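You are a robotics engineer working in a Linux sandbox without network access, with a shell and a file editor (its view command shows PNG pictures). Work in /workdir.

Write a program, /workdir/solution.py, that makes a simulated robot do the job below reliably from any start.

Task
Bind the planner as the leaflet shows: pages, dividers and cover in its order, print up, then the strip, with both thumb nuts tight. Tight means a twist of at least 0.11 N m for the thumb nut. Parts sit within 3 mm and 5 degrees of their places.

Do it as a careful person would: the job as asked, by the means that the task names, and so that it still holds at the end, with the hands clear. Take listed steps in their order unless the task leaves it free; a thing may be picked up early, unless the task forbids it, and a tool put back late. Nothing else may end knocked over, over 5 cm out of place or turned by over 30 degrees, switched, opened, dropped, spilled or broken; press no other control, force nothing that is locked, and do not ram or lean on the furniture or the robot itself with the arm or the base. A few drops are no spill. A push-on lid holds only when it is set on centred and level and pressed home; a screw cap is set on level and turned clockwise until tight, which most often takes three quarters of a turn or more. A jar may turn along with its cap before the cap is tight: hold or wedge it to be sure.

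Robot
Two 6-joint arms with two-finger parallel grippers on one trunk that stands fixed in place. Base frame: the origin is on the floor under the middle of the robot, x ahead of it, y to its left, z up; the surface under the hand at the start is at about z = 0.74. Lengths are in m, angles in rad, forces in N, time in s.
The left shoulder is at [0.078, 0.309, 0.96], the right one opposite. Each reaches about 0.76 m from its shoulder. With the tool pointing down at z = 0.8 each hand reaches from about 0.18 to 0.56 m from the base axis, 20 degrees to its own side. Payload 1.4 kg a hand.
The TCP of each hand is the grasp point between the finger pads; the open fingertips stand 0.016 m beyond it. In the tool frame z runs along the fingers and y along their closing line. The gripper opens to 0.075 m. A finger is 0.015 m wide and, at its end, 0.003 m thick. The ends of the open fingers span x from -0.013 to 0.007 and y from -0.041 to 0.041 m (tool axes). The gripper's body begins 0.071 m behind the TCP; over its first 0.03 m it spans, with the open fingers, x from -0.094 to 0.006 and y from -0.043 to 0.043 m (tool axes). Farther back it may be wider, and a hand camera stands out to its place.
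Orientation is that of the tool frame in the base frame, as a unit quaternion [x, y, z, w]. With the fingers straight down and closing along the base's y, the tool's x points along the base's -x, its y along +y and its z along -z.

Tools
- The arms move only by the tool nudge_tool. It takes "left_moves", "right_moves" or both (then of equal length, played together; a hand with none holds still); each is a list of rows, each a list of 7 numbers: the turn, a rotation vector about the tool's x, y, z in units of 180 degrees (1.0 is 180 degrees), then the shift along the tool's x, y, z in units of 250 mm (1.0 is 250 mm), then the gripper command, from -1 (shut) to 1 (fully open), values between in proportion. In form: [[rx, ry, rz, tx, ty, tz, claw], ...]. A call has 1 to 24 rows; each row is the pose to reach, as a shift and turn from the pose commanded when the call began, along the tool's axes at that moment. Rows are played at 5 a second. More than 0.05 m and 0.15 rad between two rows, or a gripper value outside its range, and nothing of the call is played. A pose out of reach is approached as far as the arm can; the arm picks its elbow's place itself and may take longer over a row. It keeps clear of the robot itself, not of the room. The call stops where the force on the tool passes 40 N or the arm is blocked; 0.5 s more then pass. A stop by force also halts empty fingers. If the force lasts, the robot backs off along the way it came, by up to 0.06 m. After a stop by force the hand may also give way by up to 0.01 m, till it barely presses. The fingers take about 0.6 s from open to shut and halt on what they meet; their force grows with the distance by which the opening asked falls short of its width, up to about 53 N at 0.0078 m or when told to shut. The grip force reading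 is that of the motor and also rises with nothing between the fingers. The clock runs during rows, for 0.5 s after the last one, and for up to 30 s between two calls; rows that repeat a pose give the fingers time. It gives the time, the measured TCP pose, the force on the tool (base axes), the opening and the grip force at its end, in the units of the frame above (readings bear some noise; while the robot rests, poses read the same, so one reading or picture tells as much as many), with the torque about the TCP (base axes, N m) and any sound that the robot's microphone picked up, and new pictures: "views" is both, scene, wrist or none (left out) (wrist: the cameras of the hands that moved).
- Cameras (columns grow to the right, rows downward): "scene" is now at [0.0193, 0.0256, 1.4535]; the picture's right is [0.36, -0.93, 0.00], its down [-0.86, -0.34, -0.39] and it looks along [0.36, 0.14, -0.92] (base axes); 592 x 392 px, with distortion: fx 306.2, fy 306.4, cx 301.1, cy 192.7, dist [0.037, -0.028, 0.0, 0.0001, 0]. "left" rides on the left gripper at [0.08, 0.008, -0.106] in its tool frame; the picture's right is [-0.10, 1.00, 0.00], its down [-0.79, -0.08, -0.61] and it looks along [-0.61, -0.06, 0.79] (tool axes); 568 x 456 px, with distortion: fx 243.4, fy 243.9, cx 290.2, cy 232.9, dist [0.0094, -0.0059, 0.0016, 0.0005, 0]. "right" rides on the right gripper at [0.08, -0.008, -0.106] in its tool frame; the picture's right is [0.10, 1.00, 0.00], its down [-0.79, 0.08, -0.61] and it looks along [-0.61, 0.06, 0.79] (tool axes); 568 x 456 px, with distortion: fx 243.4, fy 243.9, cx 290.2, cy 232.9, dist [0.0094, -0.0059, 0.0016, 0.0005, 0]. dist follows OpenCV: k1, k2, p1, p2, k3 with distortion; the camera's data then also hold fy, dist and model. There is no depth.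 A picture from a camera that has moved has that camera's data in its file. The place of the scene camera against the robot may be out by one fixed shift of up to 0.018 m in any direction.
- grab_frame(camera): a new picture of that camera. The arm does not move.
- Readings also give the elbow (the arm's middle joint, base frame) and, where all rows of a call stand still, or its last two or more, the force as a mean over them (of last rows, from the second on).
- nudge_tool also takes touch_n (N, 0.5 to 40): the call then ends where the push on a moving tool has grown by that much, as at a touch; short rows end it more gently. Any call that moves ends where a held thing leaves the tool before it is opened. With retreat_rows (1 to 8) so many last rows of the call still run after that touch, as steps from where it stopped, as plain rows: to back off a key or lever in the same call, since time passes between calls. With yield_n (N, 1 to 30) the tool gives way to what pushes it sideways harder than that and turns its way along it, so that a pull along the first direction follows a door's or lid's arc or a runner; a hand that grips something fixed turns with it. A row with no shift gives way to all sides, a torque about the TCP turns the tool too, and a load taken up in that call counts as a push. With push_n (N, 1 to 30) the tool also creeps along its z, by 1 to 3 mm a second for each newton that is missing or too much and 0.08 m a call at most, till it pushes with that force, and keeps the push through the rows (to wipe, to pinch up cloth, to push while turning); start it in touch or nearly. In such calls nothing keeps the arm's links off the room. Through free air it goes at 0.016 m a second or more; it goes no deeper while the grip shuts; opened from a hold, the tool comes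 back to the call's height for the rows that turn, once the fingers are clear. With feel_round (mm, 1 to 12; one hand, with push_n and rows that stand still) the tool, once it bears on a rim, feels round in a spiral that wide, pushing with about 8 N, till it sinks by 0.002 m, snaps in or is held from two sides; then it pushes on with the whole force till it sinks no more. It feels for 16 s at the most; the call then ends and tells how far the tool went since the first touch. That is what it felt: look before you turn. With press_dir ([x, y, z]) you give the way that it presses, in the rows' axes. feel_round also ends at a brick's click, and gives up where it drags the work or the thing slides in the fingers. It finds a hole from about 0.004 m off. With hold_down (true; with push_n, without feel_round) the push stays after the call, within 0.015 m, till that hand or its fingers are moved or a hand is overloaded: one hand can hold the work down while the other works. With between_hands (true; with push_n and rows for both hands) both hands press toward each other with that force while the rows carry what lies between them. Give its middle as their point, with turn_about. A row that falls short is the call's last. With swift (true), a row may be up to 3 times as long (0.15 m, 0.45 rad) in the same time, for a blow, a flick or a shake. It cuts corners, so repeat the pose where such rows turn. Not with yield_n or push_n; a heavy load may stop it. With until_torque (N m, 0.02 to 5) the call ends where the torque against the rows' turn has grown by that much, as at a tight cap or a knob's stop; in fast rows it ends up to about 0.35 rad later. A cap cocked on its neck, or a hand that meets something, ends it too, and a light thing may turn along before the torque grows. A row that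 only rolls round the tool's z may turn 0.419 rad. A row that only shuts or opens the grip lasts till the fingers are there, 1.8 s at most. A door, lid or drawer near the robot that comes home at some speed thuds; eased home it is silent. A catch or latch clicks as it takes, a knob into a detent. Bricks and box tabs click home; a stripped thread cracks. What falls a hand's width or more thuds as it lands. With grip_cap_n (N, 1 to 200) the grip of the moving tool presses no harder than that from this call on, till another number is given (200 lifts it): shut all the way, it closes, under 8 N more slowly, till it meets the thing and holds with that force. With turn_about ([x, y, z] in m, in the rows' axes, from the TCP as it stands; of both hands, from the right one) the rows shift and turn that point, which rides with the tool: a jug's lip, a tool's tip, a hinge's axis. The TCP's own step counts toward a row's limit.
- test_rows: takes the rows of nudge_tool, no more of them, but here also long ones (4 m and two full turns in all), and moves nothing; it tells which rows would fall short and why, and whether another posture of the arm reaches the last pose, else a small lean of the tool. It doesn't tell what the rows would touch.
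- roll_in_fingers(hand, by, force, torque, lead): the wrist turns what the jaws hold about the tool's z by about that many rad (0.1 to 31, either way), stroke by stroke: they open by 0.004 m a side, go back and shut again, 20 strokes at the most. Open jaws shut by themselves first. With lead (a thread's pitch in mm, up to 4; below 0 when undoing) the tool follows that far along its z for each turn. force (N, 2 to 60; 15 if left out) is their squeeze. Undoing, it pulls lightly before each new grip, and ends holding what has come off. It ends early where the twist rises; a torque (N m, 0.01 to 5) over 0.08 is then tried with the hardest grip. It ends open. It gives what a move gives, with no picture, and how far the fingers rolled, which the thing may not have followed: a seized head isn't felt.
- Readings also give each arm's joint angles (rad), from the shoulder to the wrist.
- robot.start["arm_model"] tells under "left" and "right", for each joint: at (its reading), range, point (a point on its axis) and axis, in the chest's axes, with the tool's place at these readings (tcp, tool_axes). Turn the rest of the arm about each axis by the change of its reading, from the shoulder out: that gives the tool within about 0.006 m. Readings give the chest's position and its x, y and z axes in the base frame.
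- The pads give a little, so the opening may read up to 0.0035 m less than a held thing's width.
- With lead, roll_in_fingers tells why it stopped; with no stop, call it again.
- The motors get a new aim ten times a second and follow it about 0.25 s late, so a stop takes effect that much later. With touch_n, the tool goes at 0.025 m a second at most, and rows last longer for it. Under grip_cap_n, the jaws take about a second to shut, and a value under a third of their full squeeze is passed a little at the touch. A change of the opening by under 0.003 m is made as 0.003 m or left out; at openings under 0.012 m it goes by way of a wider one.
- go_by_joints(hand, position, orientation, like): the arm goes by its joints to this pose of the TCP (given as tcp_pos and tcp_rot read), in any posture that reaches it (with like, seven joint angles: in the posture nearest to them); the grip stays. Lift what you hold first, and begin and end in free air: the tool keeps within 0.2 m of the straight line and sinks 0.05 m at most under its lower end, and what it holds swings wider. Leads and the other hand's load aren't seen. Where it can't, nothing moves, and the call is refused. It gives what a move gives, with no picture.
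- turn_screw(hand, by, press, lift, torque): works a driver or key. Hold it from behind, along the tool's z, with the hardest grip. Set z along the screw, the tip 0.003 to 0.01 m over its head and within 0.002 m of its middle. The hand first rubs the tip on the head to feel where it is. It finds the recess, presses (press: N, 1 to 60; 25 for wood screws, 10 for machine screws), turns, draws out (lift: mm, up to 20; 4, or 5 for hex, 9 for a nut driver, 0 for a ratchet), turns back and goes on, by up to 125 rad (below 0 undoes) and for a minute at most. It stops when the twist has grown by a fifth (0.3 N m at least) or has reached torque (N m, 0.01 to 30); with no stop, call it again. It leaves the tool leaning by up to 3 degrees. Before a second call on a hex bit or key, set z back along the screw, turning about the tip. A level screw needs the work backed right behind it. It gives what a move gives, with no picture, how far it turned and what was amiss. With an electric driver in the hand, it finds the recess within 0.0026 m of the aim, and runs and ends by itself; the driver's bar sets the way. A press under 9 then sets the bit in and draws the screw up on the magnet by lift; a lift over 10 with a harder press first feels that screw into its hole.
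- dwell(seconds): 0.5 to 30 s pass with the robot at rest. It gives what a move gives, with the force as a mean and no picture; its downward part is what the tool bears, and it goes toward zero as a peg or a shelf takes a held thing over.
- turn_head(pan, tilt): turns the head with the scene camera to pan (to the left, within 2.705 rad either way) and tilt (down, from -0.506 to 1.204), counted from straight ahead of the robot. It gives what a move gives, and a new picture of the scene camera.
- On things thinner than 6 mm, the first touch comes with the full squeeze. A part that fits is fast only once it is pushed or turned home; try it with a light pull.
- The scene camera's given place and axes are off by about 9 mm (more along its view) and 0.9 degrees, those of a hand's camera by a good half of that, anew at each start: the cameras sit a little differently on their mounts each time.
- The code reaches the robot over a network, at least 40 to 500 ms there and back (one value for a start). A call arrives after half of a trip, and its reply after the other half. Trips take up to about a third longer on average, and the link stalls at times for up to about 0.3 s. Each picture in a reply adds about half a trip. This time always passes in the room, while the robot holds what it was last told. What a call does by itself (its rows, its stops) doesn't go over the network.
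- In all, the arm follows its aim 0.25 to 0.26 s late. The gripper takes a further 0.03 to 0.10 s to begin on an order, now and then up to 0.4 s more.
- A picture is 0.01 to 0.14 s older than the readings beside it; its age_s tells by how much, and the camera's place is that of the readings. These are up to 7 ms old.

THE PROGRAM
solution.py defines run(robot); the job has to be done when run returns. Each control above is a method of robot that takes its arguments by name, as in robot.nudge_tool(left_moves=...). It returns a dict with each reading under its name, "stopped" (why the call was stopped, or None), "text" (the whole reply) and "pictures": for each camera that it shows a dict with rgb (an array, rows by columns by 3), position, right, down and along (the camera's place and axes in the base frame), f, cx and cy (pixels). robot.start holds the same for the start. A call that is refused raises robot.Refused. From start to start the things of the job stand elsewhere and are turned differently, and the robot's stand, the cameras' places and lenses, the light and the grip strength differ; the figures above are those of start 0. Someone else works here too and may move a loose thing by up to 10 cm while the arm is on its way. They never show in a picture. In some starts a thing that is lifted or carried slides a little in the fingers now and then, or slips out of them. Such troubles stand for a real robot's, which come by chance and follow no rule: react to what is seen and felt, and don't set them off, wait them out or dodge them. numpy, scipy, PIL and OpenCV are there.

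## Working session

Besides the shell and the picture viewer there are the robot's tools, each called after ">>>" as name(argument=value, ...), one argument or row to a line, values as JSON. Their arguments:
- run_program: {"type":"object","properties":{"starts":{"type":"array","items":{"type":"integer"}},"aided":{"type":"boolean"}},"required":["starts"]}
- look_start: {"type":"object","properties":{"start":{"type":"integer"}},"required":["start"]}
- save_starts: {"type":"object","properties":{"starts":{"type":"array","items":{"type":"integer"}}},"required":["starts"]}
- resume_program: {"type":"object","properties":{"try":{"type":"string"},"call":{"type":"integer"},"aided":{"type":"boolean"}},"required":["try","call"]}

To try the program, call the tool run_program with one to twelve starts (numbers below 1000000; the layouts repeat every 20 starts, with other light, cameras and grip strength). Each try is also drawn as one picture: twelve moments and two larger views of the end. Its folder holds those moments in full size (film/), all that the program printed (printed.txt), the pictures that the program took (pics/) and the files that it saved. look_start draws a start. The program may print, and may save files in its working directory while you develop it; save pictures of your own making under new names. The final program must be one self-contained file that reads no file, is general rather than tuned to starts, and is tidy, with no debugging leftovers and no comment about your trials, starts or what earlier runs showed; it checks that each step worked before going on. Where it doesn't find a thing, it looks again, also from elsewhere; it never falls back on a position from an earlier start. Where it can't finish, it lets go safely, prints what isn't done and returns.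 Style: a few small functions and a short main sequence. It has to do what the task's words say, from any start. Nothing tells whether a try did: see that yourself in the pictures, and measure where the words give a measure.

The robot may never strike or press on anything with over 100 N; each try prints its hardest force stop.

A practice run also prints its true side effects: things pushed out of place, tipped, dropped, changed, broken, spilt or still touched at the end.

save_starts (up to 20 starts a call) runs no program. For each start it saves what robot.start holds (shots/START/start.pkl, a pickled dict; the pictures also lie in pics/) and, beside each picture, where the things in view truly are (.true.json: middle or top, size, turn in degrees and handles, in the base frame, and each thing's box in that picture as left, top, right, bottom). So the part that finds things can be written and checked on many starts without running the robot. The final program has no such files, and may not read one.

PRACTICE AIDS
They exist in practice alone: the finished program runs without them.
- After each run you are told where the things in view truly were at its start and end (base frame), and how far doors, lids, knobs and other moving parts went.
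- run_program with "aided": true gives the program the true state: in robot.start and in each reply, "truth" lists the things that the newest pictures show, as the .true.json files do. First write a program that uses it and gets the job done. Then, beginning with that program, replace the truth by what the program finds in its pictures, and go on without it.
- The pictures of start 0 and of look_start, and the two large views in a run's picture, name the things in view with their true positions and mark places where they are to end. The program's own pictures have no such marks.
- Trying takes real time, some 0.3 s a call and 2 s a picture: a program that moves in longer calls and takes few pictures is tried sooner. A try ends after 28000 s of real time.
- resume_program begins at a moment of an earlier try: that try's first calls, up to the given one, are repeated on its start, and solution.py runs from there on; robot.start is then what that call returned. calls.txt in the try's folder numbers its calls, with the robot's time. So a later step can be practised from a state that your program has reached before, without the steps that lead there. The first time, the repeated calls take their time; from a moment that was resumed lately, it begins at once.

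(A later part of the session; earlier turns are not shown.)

>>> run_program(
  starts=[40,41,43,44,48,54],
)

```text
start 40: the program ran to its end; ended at 2847 s after 1196 calls; force stops 0; side effects: none; picture: runs/040_start40/film.png
truly, at the start (base frame, m): planner back cover middle [0.412, 0.116, 0.764], turned 141.0 degrees; green page block middle [0.288, 0.427, 0.756], turned 11.0 degrees; green divider middle [0.276, -0.219, 0.753], turned -1.0 degrees; yellow page block middle [0.304, 0.341, 0.756], turned 11.0 degrees; yellow divider middle [0.279, -0.043, 0.753], turned -1.0 degrees; pink page block middle [0.272, 0.514, 0.756], turned 11.0 degrees; pink divider middle [0.277, -0.131, 0.753], turned -1.0 degrees; planner front cover middle [0.435, 0.455, 0.753], turned -79.0 degrees; binding strip middle [0.424, -0.183, 0.754], turned -91.0 degrees; thumb nut middle [0.454, -0.062, 0.751], turned 86.0 degrees; thumb nut middle [0.308, 0.03, 0.747], turned -9.0 degrees; grey page tray middle [0.342, 0.438, 0.746], turned -79.0 degrees; brown divider tray middle [0.33, -0.132, 0.746], turned -91.0 degrees
truly, at the end (base frame, m): planner back cover middle [0.31, 0.024, 0.764], turned 4.0 degrees; green page block middle [0.309, 0.024, 0.747], turned 4.0 degrees; green divider middle [0.315, 0.024, 0.751], turned 4.0 degrees; yellow page block middle [0.309, 0.024, 0.756], turned 4.0 degrees; yellow divider middle [0.315, 0.024, 0.761], turned 4.0 degrees; pink page block middle [0.309, 0.024, 0.766], turned 4.0 degrees; pink divider middle [0.316, 0.025, 0.771], turned 4.0 degrees; planner front cover middle [0.31, 0.024, 0.773], turned 4.0 degrees; binding strip middle [0.309, 0.042, 0.777], turned -177.0 degrees;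 thumb nut middle [0.257, 0.038, 0.786], turned -135.0 degrees; thumb nut middle [0.361, 0.045, 0.786], turned 74.0 degrees; grey page tray middle [0.342, 0.438, 0.746], turned -79.0 degrees; brown divider tray middle [0.33, -0.151, 0.746], turned -92.0 degrees
truly, parts that move: flowered notebook cover turns from 0 (shut) to 185 (open) degrees: -0 at the start, -0 to -0 on the way, -0 at the end; three-sticker case lid turns from 0 (shut) to 175 (open) degrees: -0 at the start, -0 to -0 on the way, -0 at the end; four-sticker case catch turns from 0 (shut) to 80 (open) degrees: -0 at the start, -0 to -0 on the way, -0 at the end; pink notebook cover turns from 0 (shut) to 185 (open) degrees: -0 at the start, -0 to -0 on the way, -0 at the end; lilac notebook cover turns from 0 (shut) to 185 (open) degrees: -0 at the start, -0 to -0 on the way, -0 at the end
Trying again: could not get the fingers round the thumb nut.
The planner is bound and both thumb nuts are tight.
calls 1196 cpu 440

start 41: the program ran to its end; ended at 2498 s after 1063 calls; force stops 0; side effects: none; picture: runs/040_start41/film.png
truly, at the start (base frame, m): planner back cover middle [0.516, 0.165, 0.764], turned 130.0 degrees; green page block middle [0.419, 0.425, 0.756], turned 4.0 degrees; green divider middle [0.412, -0.222, 0.753], turned 1.0 degrees; yellow page block middle [0.425, 0.337, 0.756], turned 4.0 degrees; yellow divider middle [0.408, -0.046, 0.753], turned 1.0 degrees; pink page block middle [0.413, 0.513, 0.756], turned 4.0 degrees; pink divider middle [0.41, -0.134, 0.753], turned 1.0 degrees; planner front cover middle [0.569, 0.435, 0.753], turned -86.0 degrees; binding strip middle [0.558, -0.181, 0.754], turned -89.0 degrees; thumb nut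 middle [0.35, 0.032, 0.747], turned -173.0 degrees; thumb nut middle [0.522, -0.031, 0.751], turned -66.0 degrees; brown divider tray middle [0.462, -0.133, 0.746], turned -89.0 degrees; grey page tray middle [0.474, 0.429, 0.746], turned -86.0 degrees
truly, at the end (base frame, m): planner back cover middle [0.398, 0.082, 0.764], turned -12.0 degrees; green page block middle [0.398, 0.082, 0.747], turned -12.0 degrees; green divider middle [0.404, 0.081, 0.751], turned -12.0 degrees; yellow page block middle [0.397, 0.081, 0.756], turned -11.0 degrees; yellow divider middle [0.403, 0.081, 0.761], turned -11.0 degrees; pink page block middle [0.397, 0.082, 0.766], turned -12.0 degrees; pink divider middle [0.403, 0.081, 0.771], turned -11.0 degrees; planner front cover middle [0.397, 0.082, 0.773], turned -12.0 degrees; binding strip middle [0.401, 0.099, 0.777], turned 168.0 degrees; thumb nut middle [0.452, 0.089, 0.786], turned -2.0 degrees; thumb nut middle [0.351, 0.11, 0.786], turned 106.0 degrees; grey page tray middle [0.474, 0.429, 0.746], turned -86.0 degrees
truly, parts that move: four-sticker case catch turns from 0 (shut) to 80 (open) degrees: -0 at the start, -0 to -0 on the way, -0 at the end; lilac notebook cover turns from 0 (shut) to 185 (open) degrees: -0 at the start, -0 to -0 on the way, -0 at the end
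The planner is bound and both thumb nuts are tight.
calls 1063 cpu 406

start 43: the program ran to its end; ended at 1355 s after 550 calls; force stops 0; side effects: none; picture: runs/040_start43/film.png
truly, at the start (base frame, m): planner back cover middle [0.481, 0.076, 0.764], turned 77.0 degrees; green page block middle [0.463, 0.368, 0.756], turned 3.0 degrees; green divider middle [0.448, -0.263, 0.753], turned 0.0 degrees; yellow page block middle [0.467, 0.28, 0.756], turned 3.0 degrees; yellow divider middle [0.448, -0.087, 0.753], turned 0.0 degrees; pink page block middle [0.458, 0.456, 0.756], turned 3.0 degrees; pink divider middle [0.448, -0.175, 0.753], turned 0.0 degrees; planner front cover middle [0.612, 0.376, 0.753], turned -87.0 degrees; binding strip middle [0.595, -0.225, 0.754], turned -90.0 degrees; thumb nut middle [0.402, -0.018, 0.747], turned 18.0 degrees; thumb nut middle [0.593, -0.019, 0.747], turned -19.0 degrees; brown divider tray middle [0.5, -0.175, 0.746], turned -90.0 degrees; grey page tray middle [0.518, 0.371, 0.746], turned -87.0 degrees
truly, at the end (base frame, m): planner back cover middle [0.406, 0.111, 0.764], turned 57.0 degrees; green page block middle [0.406, 0.111, 0.747], turned 57.0 degrees; green divider middle [0.41, 0.115, 0.752], turned 57.0 degrees; yellow page block middle [0.407, 0.111, 0.757], turned 58.0 degrees; yellow divider middle [0.41, 0.116, 0.762], turned 57.0 degrees; pink page block middle [0.407, 0.111, 0.767], turned 57.0 degrees; pink divider middle [0.41, 0.116, 0.772], turned 57.0 degrees; planner front cover middle [0.407, 0.111, 0.774], turned 57.0 degrees; binding strip middle [0.392, 0.121, 0.778], turned -123.0 degrees; thumb nut middle [0.363, 0.077, 0.791], turned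 22.0 degrees; thumb nut middle [0.451, 0.148, 0.782], turned 30.0 degrees; grey page tray middle [0.518, 0.371, 0.746], turned -87.0 degrees; brown divider tray middle [0.501, -0.175, 0.746], turned -90.0 degrees
truly, parts that move: flowered notebook cover turns from 0 (shut) to 185 (open) degrees: -0 at the start, -0 to -0 on the way, -0 at the end; lilac notebook cover turns from 0 (shut) to 185 (open) degrees: -0 at the start, -0 to -0 on the way, -0 at the end; four-sticker case catch turns from 0 (shut) to 80 (open) degrees: -0 at the start, -0 to -0 on the way, -0 at the end
Trying again: could not make out the strip.
Giving up: the thumb nut was not found.
Not done: thumb nut, thumb nut.
calls 550 cpu 276

start 44: the program ran to its end; ended at 1143 s after 474 calls; force stops 0; side effects: none; picture: runs/040_start44/film.png
truly, at the start (base frame, m): planner back cover middle [0.454, 0.276, 0.764], turned -169.0 degrees; green page block middle [0.461, 0.568, 0.756], turned -8.0 degrees; green divider middle [0.458, -0.051, 0.753], turned 0.0 degrees; yellow page block middle [0.449, 0.481, 0.756], turned -8.0 degrees; yellow divider middle [0.458, 0.125, 0.753], turned 0.0 degrees; pink page block middle [0.474, 0.655, 0.756], turned -8.0 degrees; pink divider middle [0.458, 0.037, 0.753], turned 0.0 degrees; planner front cover middle [0.61, 0.547, 0.753], turned -98.0 degrees; binding strip middle [0.605, -0.013, 0.754], turned -90.0 degrees; thumb nut middle [0.533, -0.17, 0.747], turned 173.0 degrees; thumb nut middle [0.572, 0.162, 0.751], turned -19.0 degrees; grey page tray middle [0.516, 0.56, 0.746], turned -98.0 degrees
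truly, at the end (base frame, m): planner back cover middle [0.413, 0.274, 0.764], turned -5.0 degrees; green page block middle [0.412, 0.275, 0.747], turned -5.0 degrees; green divider middle [0.418, 0.274, 0.752], turned -5.0 degrees; yellow page block middle [0.412, 0.275, 0.757], turned -5.0 degrees; yellow divider middle [0.418, 0.275, 0.762], turned -5.0 degrees; pink page block middle [0.412, 0.274, 0.767], turned -5.0 degrees; pink divider middle [0.418, 0.273, 0.772], turned -5.0 degrees; planner front cover middle [0.412, 0.274, 0.774], turned -6.0 degrees; binding strip middle [0.414, 0.292, 0.778], turned 175.0 degrees; thumb nut middle [0.533, -0.17, 0.747], turned 173.0 degrees; thumb nut middle [0.362, 0.297, 0.791], turned -116.0 degrees; grey page tray middle [0.516, 0.56, 0.746], turned -98.0 degrees
truly, parts that move: pink notebook cover turns from 0 (shut) to 185 (open) degrees: -0 at the start, -0 to -0 on the way, -0 at the end; lilac notebook cover turns from 0 (shut) to 185 (open) degrees: -0 at the start, -0 to -0 on the way, -0 at the end
Trying again: could not get the fingers round the strip.
Giving up: the thumb nut is out of reach.
Not done: thumb nut, thumb nut.
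calls 474 cpu 258

start 48: the program ran to its end; ended at 1509 s after 628 calls; force stops 0; side effects: none; picture: runs/040_start48/film.png
truly, at the start (base frame, m): planner back cover middle [0.447, 0.192, 0.764], turned 45.0 degrees; green page block middle [0.355, 0.478, 0.756], turned 2.0 degrees; green divider middle [0.342, -0.154, 0.753], turned -3.0 degrees; yellow page block middle [0.357, 0.39, 0.756], turned 2.0 degrees; yellow divider middle [0.351, 0.022, 0.753], turned -3.0 degrees; pink page block middle [0.352, 0.566, 0.756], turned 2.0 degrees; pink divider middle [0.346, -0.066, 0.753], turned -3.0 degrees; planner front cover middle [0.505, 0.483, 0.753], turned -88.0 degrees; binding strip middle [0.491, -0.123, 0.754], turned -93.0 degrees; thumb nut middle [0.53, -0.024, 0.751], turned 24.0 degrees; thumb nut middle [0.47, -0.011, 0.751], turned 73.0 degrees; grey page tray middle [0.41, 0.48, 0.746], turned -88.0 degrees; brown divider tray middle [0.399, -0.069, 0.746], turned -93.0 degrees
truly, at the end (base frame, m): planner back cover middle [0.313, 0.216, 0.764], turned -99.0 degrees; green page block middle [0.313, 0.216, 0.747], turned -99.0 degrees; green divider middle [0.312, 0.21, 0.752], turned -99.0 degrees; yellow page block middle [0.313, 0.216, 0.757], turned -99.0 degrees; yellow divider middle [0.312, 0.21, 0.762], turned -99.0 degrees; pink page block middle [0.312, 0.216, 0.767], turned -99.0 degrees; pink divider middle [0.312, 0.211, 0.772], turned -99.0 degrees; planner front cover middle [0.313, 0.216, 0.774], turned -99.0 degrees; binding strip middle [0.33, 0.213, 0.778], turned 81.0 degrees; thumb nut middle [0.531, -0.023, 0.751], turned 24.0 degrees; thumb nut middle [0.339, 0.264, 0.791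], turned 148.0 degrees; grey page tray middle [0.41, 0.48, 0.746], turned -88.0 degrees
truly, parts that move: pink notebook cover turns from 0 (shut) to 185 (open) degrees: -0 at the start, -0 to -0 on the way, -0 at the end; lilac notebook cover turns from 0 (shut) to 185 (open) degrees: -0 at the start, -0 to -0 on the way, -0 at the end
Trying again: could not get the pink divider on the posts.
Trying again: could not make out the thumb nut.
Trying again: could not make out the thumb nut.
Trying again: could not make out the thumb nut.
Trying again: could not make out the thumb nut.
Trying again: could not make out the thumb nut.
Trying again: could not make out the thumb nut.
Giving up: a step failed again and again.
Not done: thumb nut, thumb nut.
calls 628 cpu 309

start 54: the program ran to its end; ended at 628 s after 241 calls; force stops 0; side effects: none; picture: runs/040_start54/film.png
truly, at the start (base frame, m): planner back cover middle [0.452, 0.223, 0.764], turned -16.0 degrees; green page block middle [0.4, 0.48, 0.756], turned 15.0 degrees; green divider middle [0.384, -0.157, 0.753], turned 1.0 degrees; yellow page block middle [0.423, 0.395, 0.756], turned 15.0 degrees; yellow divider middle [0.379, 0.019, 0.753], turned 1.0 degrees; pink page block middle [0.377, 0.565, 0.756], turned 15.0 degrees; pink divider middle [0.382, -0.069, 0.753], turned 1.0 degrees; planner front cover middle [0.545, 0.52, 0.753], turned -75.0 degrees; binding strip middle [0.53, -0.116, 0.754], turned -89.0 degrees; thumb nut middle [0.52, 0.038, 0.751], turned -151.0 degrees; thumb nut middle [0.565, 0.041, 0.751], turned 17.0 degrees; grey page tray middle [0.453, 0.495, 0.746], turned -75.0 degrees; brown divider tray middle [0.434, -0.068, 0.746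], turned -89.0 degrees
truly, at the end (base frame, m): planner back cover middle [0.448, 0.216, 0.764], turned -11.0 degrees; green page block middle [0.448, 0.216, 0.747], turned -12.0 degrees; green divider middle [0.453, 0.215, 0.752], turned -12.0 degrees; yellow page block middle [0.447, 0.216, 0.757], turned -12.0 degrees; yellow divider middle [0.452, 0.213, 0.776], turned -16.0 degrees; pink page block middle [0.377, 0.565, 0.756], turned 15.0 degrees; pink divider middle [0.382, -0.069, 0.753], turned 1.0 degrees; planner front cover middle [0.545, 0.52, 0.753], turned -75.0 degrees; binding strip middle [0.53, -0.116, 0.754], turned -89.0 degrees; thumb nut middle [0.52, 0.038, 0.751], turned -151.0 degrees; thumb nut middle [0.565, 0.041, 0.751], turned 17.0 degrees; grey page tray middle [0.453, 0.495, 0.746], turned -75.0 degrees
truly, parts that move: four-sticker case catch turns from 0 (shut) to 80 (open) degrees: -0 at the start, -0 to -0 on the way, -0 at the end
Trying again: lost hold of the yellow divider.
Giving up: the yellow divider was not found.
Not done: yellow divider, pink pages, pink divider, front cover, strip, thumb nut, thumb nut.
calls 241 cpu 201
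```

```bash
cd /workdir && cat tr.py && cat devwrap.py | head -90
```

```text
# trace of a run: python3 tr.py RUN [from_call [to_call]] [tags]
import sys,lg,numpy as np
from core import *
np.set_printoptions(precision=1, suppress=True, linewidth=200)
def P(p): return '(%.0f %.0f %.1f %.0fd)'%(p[0,3]*1e3,p[1,3]*1e3,(p[2,3]-.74)*1e3,np.degrees(yaw_of(p)))
def fmt(k,v):
    if k in('bench','eye','hand'): return ''
    if isinstance(v,np.ndarray): return f'{k}='+(P(v) if v.shape==(4,4) else ' '.join('%.1f'%x for x in v.ravel()*1e3))
    if isinstance(v,list): return f'{k}='+' '.join(P(x) if isinstance(x,np.ndarray) else '%.2f'%x[0] if isinstance(x,tuple) else str(x) for x in v[:4])
    if isinstance(v,(float,np.floating)): return f'{k}=%.3g'%v
    return f'{v}' if k in('name','side') else f'{k}={v}'
def trace(run,a=0,b=10**6,tags=None):
    st,log=lg.load(run,False); n=0; npic=0
    for e in log:
        if e['call']!='note':
            n+=1; r=e['r']; npic+=len(r.get('pictures') or {})
            if a<=n<=b and 'torque' not in (r.get('stopped') or '') and (r.get('stopped') or e.get('refused') or 'out of reach' in r.get('text','') or e['call'] not in('nudge_tool','grab_frame','go_by_joints')):
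                print(n,e['call'],'!!',r.get('stopped'),e.get('refused',''),r.get('text','')[:200].replace('\n',' '))
        elif a<=n<=b and (e['tag'] in tags if tags else e['tag'] not in('cal',)):
            extra=''
            if e['tag'] in('twist','seton'):
                i=next(k for k,f in enumerate(log) if f is e)
                T=next((f['r']['truth'] for f in (log[i:] if e['tag']=='twist' else log[i::-1]) if f['r'].get('pictures') and f['r'].get('truth')),[])
                S=[t for t in T if t['name']=='binding strip']
                extra=' || '+' '.join('%s z%.0f rel %.0f'%(t['centre'][:2],t['foot_top_z'][0]*1e3,(t['yaw']-S[0]['yaw'])%360) for t in T if 'nut' in t['name'] and t['centre'][2]>.77 and S)+(' strip %.0f'%S[0]['yaw'] if S else '')
            print(f'{n}#{npic-1}',e['tag'],' '.join(fmt(k,v) for k,v in e['kw'].items())+extra)
if __name__=='__main__':
    nums=[int(x) for x in sys.argv[2:] if x.isdigit()]; tags=[x for x in sys.argv[2:] if not x.isdigit()]
    trace(sys.argv[1],*nums,tags=tags)
import sys as _sys, pickle as _pickle, traceback as _tb, time as _time
np.set_printoptions(precision=4, suppress=True, linewidth=170)
LOG = []
def _strip(r):
    r = dict(r)
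    if r.get('pictures'):
        r['pictures'] = {c: dict(p, rgb=cv2.imencode('.png', p['rgb'])[1]) for c, p in r['pictures'].items()}
    return r
def _state(b):
    return dict(arms=[dict({k: v for k, v in vars(a).items() if k not in ('robot', 'chain', 'reply', 'load')}, held=None if a.load is None else (b.bound[:1] + b.sheets + b.nuts).index(a.load)) for a in b.arms],
                parts=[vars(p) for p in b.bound[:1] + b.sheets + b.nuts], trays=[vars(t) for t in b.trays], vacant=b.vacant)
def note(tag, **kw):
    if 'bench' in kw: kw['bench'] = _state(kw['bench'])
    LOG.append(dict(call='note', tag=tag, kw=_pickle.loads(_pickle.dumps(kw)), r={}))
def restore(robot, st):
    st0 = dict(robot.start); pics = {}
    for side in ('left', 'right'):
        r = robot.grab_frame(camera=side); pics[side] = r['pictures'][side]
    st0['pictures'] = pics
    if 'arm_model' not in st0: print('no arm_model', list(st0))
    robot.start = st0
    b = Bench(robot)
    for a, d in zip(b.arms, st['arms']):
        for k in ('offsets', 'base', 'white', 'eye', 'trim'): setattr(a, k, d.get(k, getattr(a, k)))
        a.claw = min(OPEN, a.opening)
        if d.get('held') is not None: a.load, a.grasp, a.claw = (b.bound[:1] + b.sheets + b.nuts)[d['held']], d['grasp'], 0.0
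    for p, d in zip(b.bound[:1] + b.sheets + b.nuts, st['parts']): vars(p).update(d)
    b.bound += [p for p in b.sheets if p.on_posts]
    b.trays = [Part(**t) for t in st['trays']]; b.vacant = st['vacant']
    return b
class _Proxy:
    def __init__(s, robot):
        s._r = robot; s.start = robot.start; s.Refused = robot.Refused; s.truth = {}
        s._see(robot.start)
    def _see(s, r):
        for t in r.get('truth') or []:
            s.truth[t['name']] = t
    def __getattr__(s, name):
        f = getattr(s._r, name)
        def call(**kw):
            try:
                r = f(**kw)
            except s.Refused as e:
                LOG.append(dict(call=name, kw=kw, r={}, refused=str(e))); raise
            s._see(r)
            LOG.append(dict(call=name, kw=kw, r=_strip(r)))
            return r
        return call
def logged(main):
    def run(robot):
        t0 = _time.process_time()
        try:
            main(_Proxy(robot))
        except Exception:
            _e = _sys.exc_info(); print(" > ".join(f"{f.name}:{f.lineno}" for f in _tb.extract_tb(_e[2])[1:]), repr(_e[1]))
        print('calls', sum(e['call'] != 'note' for e in LOG), 'cpu %.0f' % (_time.process_time() - t0))
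        if type(robot).__name__ != 'Replay':
            _pickle.dump((_strip(robot.start), LOG), open('log.pkl', 'wb'))
    return run
def true_pose(t):
    return flat(t['centre'][0], t['centre'][1], t['foot_top_z'][1], np.radians(t['yaw']))
_look = Arm.look
def _noted_look(self):
    p = _look(self)
    LOG[-1]['view'] = dict(pose=p.pose, white=self.white, hand=self.hand, opening=self.opening, side=self.side)
    return p
Arm.look = _noted_look
def tell(robot, tag, arm=None):
    r = robot.grab_frame(camera=arm.side if arm else 'scene')
    print(tag, ' | '.join('%s %s %s yaw %d tilt %d' % (t['name'][-5:], t['centre'][:2], t['foot_top_z'], t['yaw'], t['tilt']) for t in r['truth']
                     if ('nut' in t['name'] and t['centre'][2] > 0.77) or 'strip' in t['name']),
          *([np.round(arm.reply[arm.side + '_wrist_force'], 1), np.round(arm.reply[arm.side + '_torque'], 2), 'z %.1f' % (arm.hand[2, 3] * 1e3), 'j6 %.2f' % arm.joints[5]] if arm else []))
def say(tag, r):
    print(tag, r['stopped'], '|', ' '.join(l for l in r['text'].split('\n') if not l.startswith(('left_', 'right_', 'chest', 'head')))[:420])
```

```bash
cd /workdir && cat src/60_handle*
```

```text
# ---------------------------------------------------------------- handling

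NUT_SEAT = NUT_HEIGHT + 0.002
DODGES = [(0, 0), (1, 0), (-1, 0), (0.5, 0.9), (0.5, -0.9), (1.9, 0), (-0.5, 0.9), (-0.5, -0.9), (-1.9, 0)]


def sight(picture, part, radius=0.0):
    """Measures the resting part afresh."""
    guesses = [part.pose]
    if radius:
        _, found = find_shapes(picture, part, part.pose[:2, 3], radius, part.pose[2, 3])[0]
        guesses.append(same_way_round(found, part.pose) @ inverse(levelled(part.pose)) @ part.pose)
    pose, share = fit_best(picture, part, guesses, spreads(0.01, 0.004, 0.01, 0.05))
    note('sight', name=part.name, share=share, pose=pose, was=part.pose)
    if share < 0.55:
        raise Trouble(f"could not make out the {part.name}")
    part.pose = pose if tilt_of(pose) > 0.05 else flat(*pose[:3, 3], yaw_of(part.pose if part.round else pose))


def spans(arm, part):
    """Whether the shut fingers stand as far apart as the part is wide."""
    return abs(arm.opening + 0.001 - part.width) < 0.002


def holds_load(arm):
    return arm.load is not None and spans(arm, arm.load)


def check_hold(arm):
    if not holds_load(arm):
        raise Trouble(f"lost hold of the {arm.load.name}")


def reach_around(bench, arm, part, grasp, threading):
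    """Lowers the open fingers on both sides of the part till they are deep enough or stand on something."""
    depth, push = grasp_depth(bench, part, threading), 0.0
    for leeway in np.linspace(0.003, 0.0035 if threading else 0.0055, 6) + 0.001 * (not part.round):
        arm.move(raised(part.pose @ grasp, -depth - push), step=0.008, learn=0)
        sight(arm.look(), part)
        miss = apply(inverse(part.pose), arm.hand[:3, 3]) - grasp[:3, 3]
        note('grasp', name=part.name, miss=miss, depth=depth)
        if abs(miss[:2]).max() > leeway:
            arm.move(raised(part.pose @ grasp, 0.008))
            push = 0.0
        elif -miss[2] > depth - 0.002:
            return arm.relax() if -miss[2] > depth - 0.0005 else None
        elif push and -miss[2] > min(0.7 * part.thick - 0.001, 0.45 * depth):
            return None
        else:
            push += min(depth + miss[2], 0.004)
    raise Trouble(f"could not get the fingers round the {part.name}")


def pick_up(bench, arm, part, grasp, threading):
    """Takes hold of the part, looking again at each stage of the way down."""
    bench.use(arm).claw = claw_for(part)
    part.tried.append(part.pose @ grasp)
    for height, radius in ((0.045, 0.03), (0.008, 0)):
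        if arm.room(raised(part.pose @ grasp, height)) < 0 or not arm.travel(raised(part.pose @ grasp, height)):
            raise Trouble(f"could not reach the {part.name}")
        sight(arm.look(), part, radius)
    reach_around(bench, arm, part, grasp, threading)
    held = inverse(arm.hand) @ part.pose
    held[1, 3] = 0
    if part.round and threading:
        held[2, 3] = -NUT_SEAT
    arm.grip(0.0, grip_cap_n=FULL_GRIP if part.round and threading else 10)
    note('gripped', name=part.name, opening=arm.opening)
    arm.load, arm.grasp = part, inverse(held)
    check_hold(arm)


def holding(arm, pose):
    """The hand's pose that brings its load to that pose."""
    return arm.placing(arm.load, pose, arm.grasp)


def carry(arm, pose):
    reached = arm.travel(holding(arm, pose), step=0.025)
    check_hold(arm)
    if not reached:
        raise Trouble(f"was stopped while carrying the {arm.load.name}")


def measure_load(arm):
    """Measures how the part sits in the hand. Gives the picture, with the part masked."""
    part, picture = arm.load, arm.look()
    check_hold(arm)
    spread = spreads(0.004, 0.0002 if part.round else 0.004, 0.08, 0.04)
    pose, share = fit_part(picture, part, arm.carried, spread, reaches=(16, 10, 6, 3))
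    note('load', name=part.name, share=share, slip=numbers_of(inverse(arm.carried) @ pose))
    if share < 0.55:
        raise Trouble(f"could not make out the {part.name} in the hand")
    arm.grasp = inverse(pose) @ arm.hand
    picture.hide(box(pose, part), 2)
    return picture


def rise(arm):
    arm.move(raised(arm.hand, max(0.01, CLEAR + 0.005 - arm.hand[2, 3])), step=0.012)


def let_go(arm):
    """Opens the hand a little and draws it straight up."""
    arm.grip(min(OPEN, arm.opening + 0.013))
    arm.load = None
    rise(arm)


def set_down(arm, pose):
    """Lays the held part down at that pose."""
    carry(arm, raised(pose, 0.012))
    arm.move(holding(arm, raised(pose, -0.003)), step=0.005, learn=0)
    arm.load.pose = pose
    let_go(arm)


def shift(bench, part, goal):
    """Moves the part to the goal with one hold."""
    _, arm, grasp = best_hold(part, holds(bench, part, part.pose, False), goal)
    if arm is None:
        raise Trouble(f"found no way to move the {part.name}")
    pick_up(bench, arm, part, grasp, False)
    set_down(arm, goal)
    locate(bench, part, arm)


def rake(bench, part):
    """Draws a sheet that lies too far away for any hold nearer, with the fingertips behind its far edge."""
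    def behind(way, gap, z):
        far = np.sign(np.sin(arm.polar(part.pose[:3, 3])[0] - yaw_of(part.pose)))
        return levelled(part.pose) @ flat(way[0], far * (part.width / 2 + gap), z, far * np.pi / 2) @ pointing(0, way[1])

    arm = bench.use(min(bench.arms, key=lambda a: a.polar(part.pose[:3, 3])[1]))
    way = max(itertools.product((0, 0.015, -0.015, 0.03, -0.03), (0.26, 0.4, 0.52, 0.65, 0.72)),
              key=lambda way: min(arm.ease(behind(way, 0.011, 0)), 0.12) - 0.5 * abs(way[0]) - 0.1 * way[1])
    note('rake', way=way, ease=arm.ease(behind(way, 0.011, 0)))
    if part.round or arm.ease(behind(way, 0.011, 0)) < 0:
        raise Missing(f"the {part.name} is out of reach")
    arm.claw = 0.05 + 0.6 * abs(way[0])
    for height, radius in ((0.04, 0.03), (0.01, 0)):
        arm.travel(behind(way, 0.011, height))
        sight(arm.look(), part, radius)
    arm.move(behind(way, 0.011, -0.004), behind(way, -0.016, -0.004), step=0.008, learn=0)
    rise(arm)
    locate(bench, part, arm)


def bring_nearer(bench, part, goal, threading):
    """Moves the part to a place from which it is easier to take it to the goal."""
    spot = stopover(bench, part, goal, threading)
    if spot is None:
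        rake(bench, part)
    else:
        shift(bench, part, spot)


def hold_for(bench, part, goal, threading):
    """The arm and grasp that take the part to the goal, after bringing it within reach first if need be."""
    for _ in range(5):
        _, arm, grasp = best_hold(part, holds(bench, part, part.pose, threading), goal)
        if arm is not None:
            return arm, grasp
        bring_nearer(bench, part, goal, threading)
    raise Trouble(f"found no way to reach the {part.name}")


def settle_planner(bench):
    """Moves the planner to where both arms can work on it, unless it lies well."""
    top = bench.top()
    locate(bench, top)
    goal = work_pose(bench)
    note('work', pose=goal, was=top.pose)
    if goal is not top.pose and top.name != "strip":
        hold_for(bench, top, goal, False)
        shift(bench, top, goal)


# ---------------------------------------------------------------- binding

def measure_planner(bench, arm, part, grasp):
    """Measures the planner with the empty hand, from where it is going to hold the part over the posts."""
    def hover(height):
        return arm.placing(part, raised(over_posts(bench, part), height - part.thick), grasp)

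    bench.use(arm).claw = OPEN
    arm.travel(hover(0.04))
    try:
        sight(arm.look(), bench.top(), 0.03)
    except Trouble:
        settle_planner(bench)
        raise
    arm.home_in(hover(0.001))
    picture = arm.look()
    sight(picture, bench.top())
    if part.round:
        part.post = find_post(picture, bench.top(), (np.copysign(HOLE_X, part.post[0]), 0.0))


def mark(bench, arm):
    """Where to bring the held part: over the posts, but a little to another side after each miss."""
    part = arm.load
    dodge = turn((0, 0, yaw_of(arm.hand @ pointing(0)))) @ (*DODGES[part.misses % len(DODGES)], 0)
    return frame(dodge * (0.0009 if part.round else 0.0016)) @ over_posts(bench, part)


def misses_posts(bench, arm, planner):
    """From one picture: how far each hole's lower mouth is from its post's tip, in the planner's axes."""
    picture, top, part = measure_load(arm), bench.top(), arm.load
    pose, share = fit_part(picture, top, planner, spreads(0.0007, 0.0003, 0.001, 0.002), reaches=(4,))
    note('planner', share=share, moved=numbers_of(inverse(planner) @ pose))
    top.pose = levelled(pose) if share > 0.5 else planner
    misses = apply(inverse(mark(bench, arm)) @ arm.carried, holes(part)) - holes(part)
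    note('misses', misses=misses)
    return misses


def line_up(bench, arm, planner):
    """Brings the held part's holes just over the posts. Gives their height above the tips."""
    part, height = arm.load, 0.003
    carry(arm, raised(over_posts(bench, part, planner), 0.018))
    misses = misses_posts(bench, arm, planner)
    for leeway in np.linspace(*(0.0004, 0.0013) if part.round else (0.0007, 0.0019), 7):
        hand = holding(arm, raised(mark(bench, arm), height))
        if arm.room(hand) < 0:
            raise Trouble(f"the {part.name} has turned in the fingers")
        arm.home_in(hand)
        misses = misses_posts(bench, arm, planner)
        if np.linalg.norm(misses[:, :2], axis=1).max() < leeway:
            break
        height += 0.002 * (misses[:, 2].min() < 0)
    return misses[:, 2].mean()


def thread(bench, arm):
    """Slides the held sheet down the posts and lets go of it just over the others."""
    part, planner = arm.load, bench.top().pose
    for _ in range(4):
        height = line_up(bench, arm, planner)
        arm.move(raised(arm.hand, -height - 0.007), step=0.005, learn=0)
        if misses_posts(bench, arm, planner)[:, 2].max() < -0.003:
            break
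        part.misses += 1
        arm.move(raised(arm.hand, 0.018), step=0.008, hold=1)
    else:
        raise Trouble(f"could not get the {part.name} on the posts")
    way, short = POST_TOP - bench.level(bench.top()), max(-arm.grasp[2, 3] - part.thick + 0.001, 0.002)
    arm.move(holding(arm, raised(mark(bench, arm), short - way)), step=0.006, learn=0)
    if misses_posts(bench, arm, planner)[:, 2].max() > -0.004:
        raise Trouble(f"could not slide the {part.name} down the posts")
    if part.pose[2, 3] - part.thick > RAILS - 0.006:
        bench.vacant.append(part.pose)
    part.pose = raised(over_posts(bench, part), -way)
    let_go(arm)


def check_seat(arm, part):
    """Sees that the sheet lies flat where it was let go."""
    for _ in range(3):
        pose, share = fit_part(arm.look(), part, part.pose, spreads(0.005, 0.004, 0.03, 0.05))
        miss = numbers_of(inverse(part.pose) @ pose)
        note('seat', name=part.name, share=share, miss=miss)
        if share > 0.55 and (abs(miss) < spreads(0.012, 0.004, 0.05, 0.15)).all():
            part.pose = levelled(pose)
            return
        arm.move(raised(arm.hand, 0.02))
    raise Trouble(f"could not seat the {part.name}")


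def fetch(bench, part):
    """Finds the part and takes it in a way that suits the posts. Gives the arm."""
    locate(bench, part)
    if part.round or beyond(PLANNER, bench.planner().pose, apply(part.pose, rim(part)[0])).min() < 0:
        bring_nearer(bench, part, over_posts(bench, part), True)
    arm, grasp = hold_for(bench, part, over_posts(bench, part), True)
    measure_planner(bench, arm, part, grasp)
    pick_up(bench, arm, part, grasp, True)
    return arm


def bind(bench, part):
    """Puts one sheet on the posts."""
    arm = fetch(bench, part)
    thread(bench, arm)
    check_seat(arm, part)
    part.on_posts = True
    bench.bound.append(part)
```

```bash
cd /workdir && cat src/40_find* src/50_plan*
```

```text
# ---------------------------------------------------------------- finding things

LOOKOUTS = {"left": [(0.29, 0.5), (0.49, 0.5), (0.49, 0.22), (0.29, 0.22)],
            "right": [(0.29, -0.22), (0.49, -0.22), (0.49, 0.02), (0.29, 0.02)]}


class Bench:
    """The two arms and what is known about the things on the table."""

    def __init__(self, robot):
        self.arms = [Arm(robot, side) for side in LOOKOUTS]
        colours = ("green", "yellow", "pink")
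        self.blocks = [Part(colour + " pages", "pale " + colour, 0.008) for colour in colours]
        self.dividers = [Part(colour + " divider", colour, 0.002) for colour in colours]
        self.sheets = [*itertools.chain(*zip(self.blocks, self.dividers)), Part("front cover", "purple", 0.002, printed=True),
                       Part("strip", "wood", 0.005, width=0.018, hole_y=0.0)]
        self.nuts = [Part("thumb nut", "brass", NUT_HEIGHT, 0.02, 0.02, NUT_RADIUS, 0.0, (x, 0.0))
                     for x in (-HOLE_X, HOLE_X)]
        self.bound = [Part("back cover", "purple", 0.0025, on_posts=True)]
        self.trays, self.vacant = [], []

    def loose(self):
        return [part for part in self.sheets + self.nuts if not part.on_posts]

    def top(self):
        """The topmost sheet on the posts; its pose stands for the whole planner."""
        return self.bound[-1]

    def planner(self):
        """The planner with all that is on it, as a block that reaches up to the tops of the nuts."""
        top = self.top()
        PLANNER.pose = levelled(top.pose @ frame((0, top.hole_y - HOLE_Y, 0)), POST_TOP + 0.011)
        return PLANNER

    def level(self, part):
        """The height at which the part's top face is looked for."""
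        if part in self.bound:
            return TABLE + sum(under.thick for under in self.bound[:self.bound.index(part) + 1])
        return part.pose[2, 3] if part.on_posts else part.thick + (TABLE + 0.002 if part.round else RAILS)

    def use(self, arm):
        for other in self.arms:
            if other is not arm:
                other.park()
        return arm


def matches(picture, part, middle, radius, z, count=1):
    """Where the part may lie within the radius, best first, as (quality, pose)."""
    found = []
    for score, pose in find_shapes(picture, part, middle[:2], radius, z, count):
        if score < 0.33:
            break
        if part.round:
            pose, share = fit_nut(picture, part, pose, 0.003, (6, 3))
            found.append((share * min(1.0, score + 0.25), pose))
            continue
        pose, share = fit_part(picture, part, pose, spreads(0.01, 0.008, 0.03, 0.05), reaches=(10, 5, 3))
        if share < 0.5 or part.tint == "purple" and shows_print(picture, part, pose) != part.printed:
            continue
        if part.on_posts and part.name != "back cover":
            found.append((min(1.0, 1.4 * share) * score, same_way_round(pose, part.pose)))
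            continue
        marks, pose = max(((hole_marks(picture, part, p), p) for p in (pose, pose @ HALF_TURN)), key=lambda m: m[0])
        found.append((share * score * np.clip(0.5 + 4 * marks, 0.5, 1), pose))
    return sorted([match for match in found if match[0] > 0.3], key=lambda match: -match[0])


def sightings(bench, picture, part, middle, radius):
    """The matches for the part, less those that the planner, a divider's corner or the other nut would explain."""
    if part.width < 0.03 and not part.on_posts and len(bench.bound) > 1:
        picture.hide(box(bench.planner().pose, PLANNER))
    found = matches(picture, part, middle, radius, bench.level(part), 4 if part.round else 2)
    others = [other for other in bench.dividers + bench.nuts
              if part.round and other is not part and not (part.on_posts or other.on_posts or other.pose is None)]
    return [match for match in found if all(beyond(other, other.pose, match[1][:3, 3]) > 0.012 for other in others)]


def survey(bench, shift=0.0):
    """Pictures of the whole table, taken by both hands from above."""
    pictures = []
    for arm in bench.arms:
        for x, y in LOOKOUTS[bench.use(arm).side]:
            hand = arm.view(np.array((x + shift, y + shift, TABLE)), 0.31, 8 * shift, 0.1 + 0.15 * (x > 0.4))
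            if hand is not None:
                arm.travel(hand, step=0.04)
                pictures.append(arm.look())
    return pictures


def hints(bench, pictures, part):
    """The distinct places where the pictures seem to show the part, best first."""
    found, places = [], []
    for picture in pictures:
        ray = picture.pose[:3, :3] @ (0, -0.3, 1)
        middle = picture.pose[:3, 3] + ray * (TABLE - picture.pose[2, 3]) / ray[2]
        found += sightings(bench, picture, part, middle, 0.26)
    for _, pose in sorted(found, key=lambda match: -match[0]):
        if all(apart(pose, place) > 0.03 for place in places):
            places.append(pose)
    note('hints', name=part.name, found=found)
    return places


def close_look(bench, part, place, arm=None, yaw=0.0):
    """The poses in which a close look at the place shows the part, nearest first."""
    arm = bench.use(arm or min(bench.arms, key=lambda a: a.polar(place[:3, 3])[1]))
    hand = arm.view(place[:3, 3], 0.19, yaw)
    if hand is None:
        return []
    arm.travel(hand)
    found = [pose for quality, pose in sightings(bench, arm.look(), part, place[:3, 3], 0.12) if quality > 0.4]
    note('inspect', name=part.name, side=arm.side, hint=place, found=found)
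    return sorted(found, key=lambda pose: apart(pose, place))


def inspect(bench, part, hint, arm=None, yaw=0.0):
    """Tells whether the part is at the place or nearby, and notes its pose."""
    found = close_look(bench, part, hint, arm, yaw)
    if found and apart(found[0], hint) > 0.03:
        found = close_look(bench, part, found[0], arm, yaw)
    if found:
        part.pose = found[0]
    return bool(found)


def locate(bench, part, arm=None):
    """Looks for the part where it was, then all over the table, then from other sides."""
    if part.pose is not None and inspect(bench, part, part.pose, arm):
        return
    for shift in (0.0, 0.05, -0.05):
        if any(inspect(bench, part, hint, yaw=16 * shift) for hint in hints(bench, survey(bench, shift), part)[:4]):
            return
    raise Missing(f"the {part.name} was not found")


def calibrate_on(bench, arm, parts):
    """Calibrates the arm on whichever of the parts it sees best."""
    for bearing in (0.4, 0.0, 0.8, -0.4):
        middle = bench.use(arm).spot(bearing, 0.35, TABLE)
        arm.travel(arm.view(middle, 0.33), step=0.04)
        picture = arm.look()
        picture.white = picture.find_white()
        found = [(quality - 2 * abs(arm.polar(pose[:3, 3])[1] - 0.36), part, pose) for part in parts
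                 for quality, pose in matches(picture, part, middle, 0.25, bench.level(part)) if quality > 0.45]
        if found:
            _, part, pose = max(found, key=lambda match: match[0])
            part.pose, arm.white = levelled(pose, bench.level(part)), picture.white
            if calibrate(arm, part):
                return
    raise Missing(f"the {arm.side} hand's camera could not be calibrated")


def take_stock(bench):
    """Calibrates both arms and finds the parts and their trays."""
    for arm, parts in zip(bench.arms, (bench.blocks, bench.dividers)):
        calibrate_on(bench, arm, parts)
    pictures = survey(bench)
    for part in bench.bound + bench.sheets:
        part.pose = next(iter(hints(bench, pictures, part)), None)
    for nut, pose in zip(bench.nuts, hints(bench, pictures, bench.nuts[0])):
        nut.pose = pose
    for part in bench.bound + bench.sheets + bench.nuts:
        if part.pose is None:
            locate(bench, part)
    for parts in (bench.blocks, bench.dividers):
        x, y, yaw = np.median([(*part.pose[:2, 3], yaw_of(part.pose)) for part in parts], 0)
        bench.trays.append(Part("tray", "grey", 0.012, 0.3, 0.28, pose=flat(x, y, RAILS, yaw) @ frame((0.056, 0, 0))))


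# ---------------------------------------------------------------- planning

def grasps(part, threading):
    """Ways to hold the part, as (awkwardness, hand's pose in the part's frame with the fingertips at its top face)."""
    if part.round:
        ways = [(0, 0)] if threading else itertools.product((0, -0.15, 0.2, 0.4, 0.55, 0.65), (0, 0.0025, -0.0025))
        return [(0.1 * abs(pitch) + 0.1 * (pitch > 0.6) + 6 * abs(aside),
                 flat(0, 0, 0, yaw) @ frame((0, aside, 0.006 * np.sin(abs(pitch)))) @ pointing(0, pitch))
                for pitch, aside in ways for yaw in np.radians(range(0, 360, 15))]
    ways = list(itertools.product((0.022, 0.0, -0.022), (0.26, 0.14, 0.4, 0.0), [0]))
    if not threading:
        leans = [s * lean for lean in (0.05, 0.09, 0.12, 0.15, 0.21, 0.27) if lean * part.width < 0.005 for s in (1, -1)]
        ways += itertools.product([0.025], (0.14, 0.26, 0.4, 0.52, 0.65), [0] + leans)
    return [(0.15 * abs(pitch - 0.26) + abs(nearer - 0.022) + 0.3 * abs(lean) + (80 * lean * part.width) ** 2,
             flat(0, 0, 0, flip) @ frame((-nearer, 0, 0.006 * np.sin(pitch))) @ pointing(0, pitch, lean))
            for nearer, pitch, lean in ways for flip in (0, np.pi)]


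def grasp_depth(bench, part, threading):
    """How far below the part's top face the fingertips go, unless the table stops them."""
    if part.on_posts:
        return bench.level(part) - TABLE + 0.003
    if part.round and not threading:
        return 0.0105
    return part.thick + (0.001 if 0.004 < part.thick < 0.01 else 0.004)


def obstacles(bench, part):
    return [other for other in bench.loose() if other is not part] + ([] if part.on_posts else [bench.planner()])


def claw_for(part):
    """How wide the fingers are opened to take the part."""
    return min(OPEN, part.width + (0.011 if part.round else 0.02))


@functools.cache
def hand_points(opening):
    """Points on the open fingers and under the camera, in the hand's frame."""
    fingers = [(x, side * (opening / 2 + y), -up) for up in (0, 0.005, 0.01, 0.016, 0.035, 0.055) for side in (1, -1)
               for x in np.linspace(-0.004 - 0.96 * up, 0.006, 4) for y in (0, 0.003 + 0.3 * up)]
    return np.array(fingers + [(x, y, -0.105) for x in (0.06, 0.105) for y in (-0.03, 0, 0.03)])


def crowding(bench, part, hand):
    """A demerit for an open hand that would come down on a tray's rim or on something beside the part."""
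    points = apply(hand, hand_points(claw_for(part)))
    gaps = [np.maximum(abs(beyond(tray, tray.pose, points) + 0.003) - 0.003, points[:, 2] - RAILS) for tray in bench.trays]
    gaps += [np.maximum(beyond(other, other.pose, points), points[:, 2] - other.pose[2, 3])
             for other in obstacles(bench, part) if apart(other.pose, hand) < 0.25]
    return 20 * np.clip(0.006 - np.min(gaps, 0), 0, 0.01).max() + 100 * np.clip(0.004 - np.min(gaps, 0), 0, 0.008).mean()


def repeats(part, hand):
    """How often the part has been taken like that before."""
    return sum(apart(hand, other) < 0.008 and np.linalg.norm(turn_of(inverse(hand) @ other)) < 0.1 for other in part.tried)


def holds(bench, part, pose, threading):
    """The arms and grasps that can take the part from that pose, as (ease, awkwardness, arm, grasp)."""
    low = raised(pose, -grasp_depth(bench, part, threading))
    options = [(arm.ease(low @ grasp), cost, arm, grasp) for cost, grasp in grasps(part, threading) for arm in bench.arms]
    options = [(ease, cost + crowding(bench, part, low @ grasp) + 0.05 * repeats(part, low @ grasp), arm, grasp)
               for ease, cost, arm, grasp in options if ease > ENOUGH]
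    return sorted(options, key=lambda option: option[1] - option[0])


def best_hold(part, options, goal):
    """Of the holds, the best (merit, arm, grasp) that also reaches the goal; without one, the arm is None."""
    best = (-np.inf, None, None)
    for ease, cost, arm, grasp in options:
        if ease - cost > best[0]:
            hand = arm.placing(part, goal, grasp)
            ease = min(ease, arm.ease(hand), 5 * (STEADY_REACH - arm.polar(hand[:3, 3])[1]))
            if ease > ENOUGH and ease - cost > best[0]:
                best = (ease - cost, arm, grasp)
    return best


def over_posts(bench, part, planner=None):
    """The part's pose with its holes on the posts and its underside at their tips."""
    top = bench.top()
    return (top.pose if planner is None else planner) @ frame(
        (part.post[0], part.post[1] + top.hole_y - part.hole_y, POST_TOP - bench.level(top) + part.thick))


def clearance(bench, part, pose, trays=True):
    """How far the part at that pose would be from everything else."""
    points = apply(pose, rim(part)[0][::4])
    return min(beyond(other, other.pose, points).min() for other in bench.trays * trays + obstacles(bench, part))


def table_spots(bench, part, yaws):
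    """Free poses for the part on the cloth between the trays, each with a demerit for being cramped."""
    middle = (bench.trays[0].pose[:3, 3] + bench.trays[1].pose[:3, 3]) / 2
    poses = [flat(middle[0] + x, middle[1] + y, part.pose[2, 3], yaw) for x in np.arange(-0.09, 0.1, 0.03)
             for y in np.arange(-0.12, 0.13, 0.03) for yaw in ([0] if part.round else yaws)]
    spots = [(clearance(bench, part, pose), pose) for pose in poses]
    return [(4 * max(0, 0.04 - free), pose) for free, pose in spots if free > 0.015]


def work_pose(bench):
    """Where the planner should lie so that the arms can bring as much as possible straight to its posts."""
    top = bench.top()
    options = {part: holds(bench, part, part.pose, True) for part in bench.loose() if not part.round}
    options = {part: ways for part, ways in options.items() if ways}

    def merit(demerit, pose):
        sheets = [max(best_hold(part, ways, over_posts(bench, part, pose))[0], -0.1) for part, ways in options.items()]
        posts = [max(min(arm.room(frame(post) @ pointing(arm.polar(post)[0] + roll)) for roll in (-0.7, 0.7))
                     for arm in bench.arms) for post in apply(levelled(pose, POST_TOP), holes(top)) - (0.015, 0, 0)]
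        return np.mean(sheets or 0) + 0.3 * min(sheets or [0]) + min(min(posts), 0.15) - demerit

    here = (2 * max(0, 0.02 - clearance(bench, top, top.pose)) - (0.04 if top is bench.bound[0] else 0.25), top.pose)
    return max([here] + table_spots(bench, top, np.radians(range(0, 360, 15))), key=lambda spot: merit(*spot))[1]


def stopover(bench, part, goal, threading):
    """A free pose on the way, to which one hold brings the part and from which another reaches the goal; or None."""
    if part.round:
        spots = [(0.12, levelled(pose, TRAY + part.thick)) for pose in bench.vacant[:6]]
    else:
        spots = [(0, levelled(pose, RAILS + part.thick) @ flip) for pose in bench.vacant * (not part.on_posts)
                 for flip in (np.eye(4), HALF_TURN)]
    spots = [(demerit, pose) for demerit, pose in spots if clearance(bench, part, pose, trays=False) > 0.012]
    spots += [(0.1 + demerit, levelled(pose, part.pose[2, 3] if part.on_posts else TABLE + part.thick))
              for demerit, pose in table_spots(bench, part, np.radians(range(0, 360, 30)))]
    first = holds(bench, part, part.pose, False)
    second = [hold for hold in holds(bench, part, goal, threading) if best_hold(part, [hold], goal)[1] is not None]
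    best = (-np.inf, None)
    for demerit, pose in sorted(spots, key=lambda spot: spot[0]):
        if (merit := best_hold(part, first, pose)[0] - demerit) + AMPLE > best[0]:
            best = max(best, (merit + best_hold(part, second, pose)[0], pose), key=lambda spot: spot[0])
    return best[1]
```

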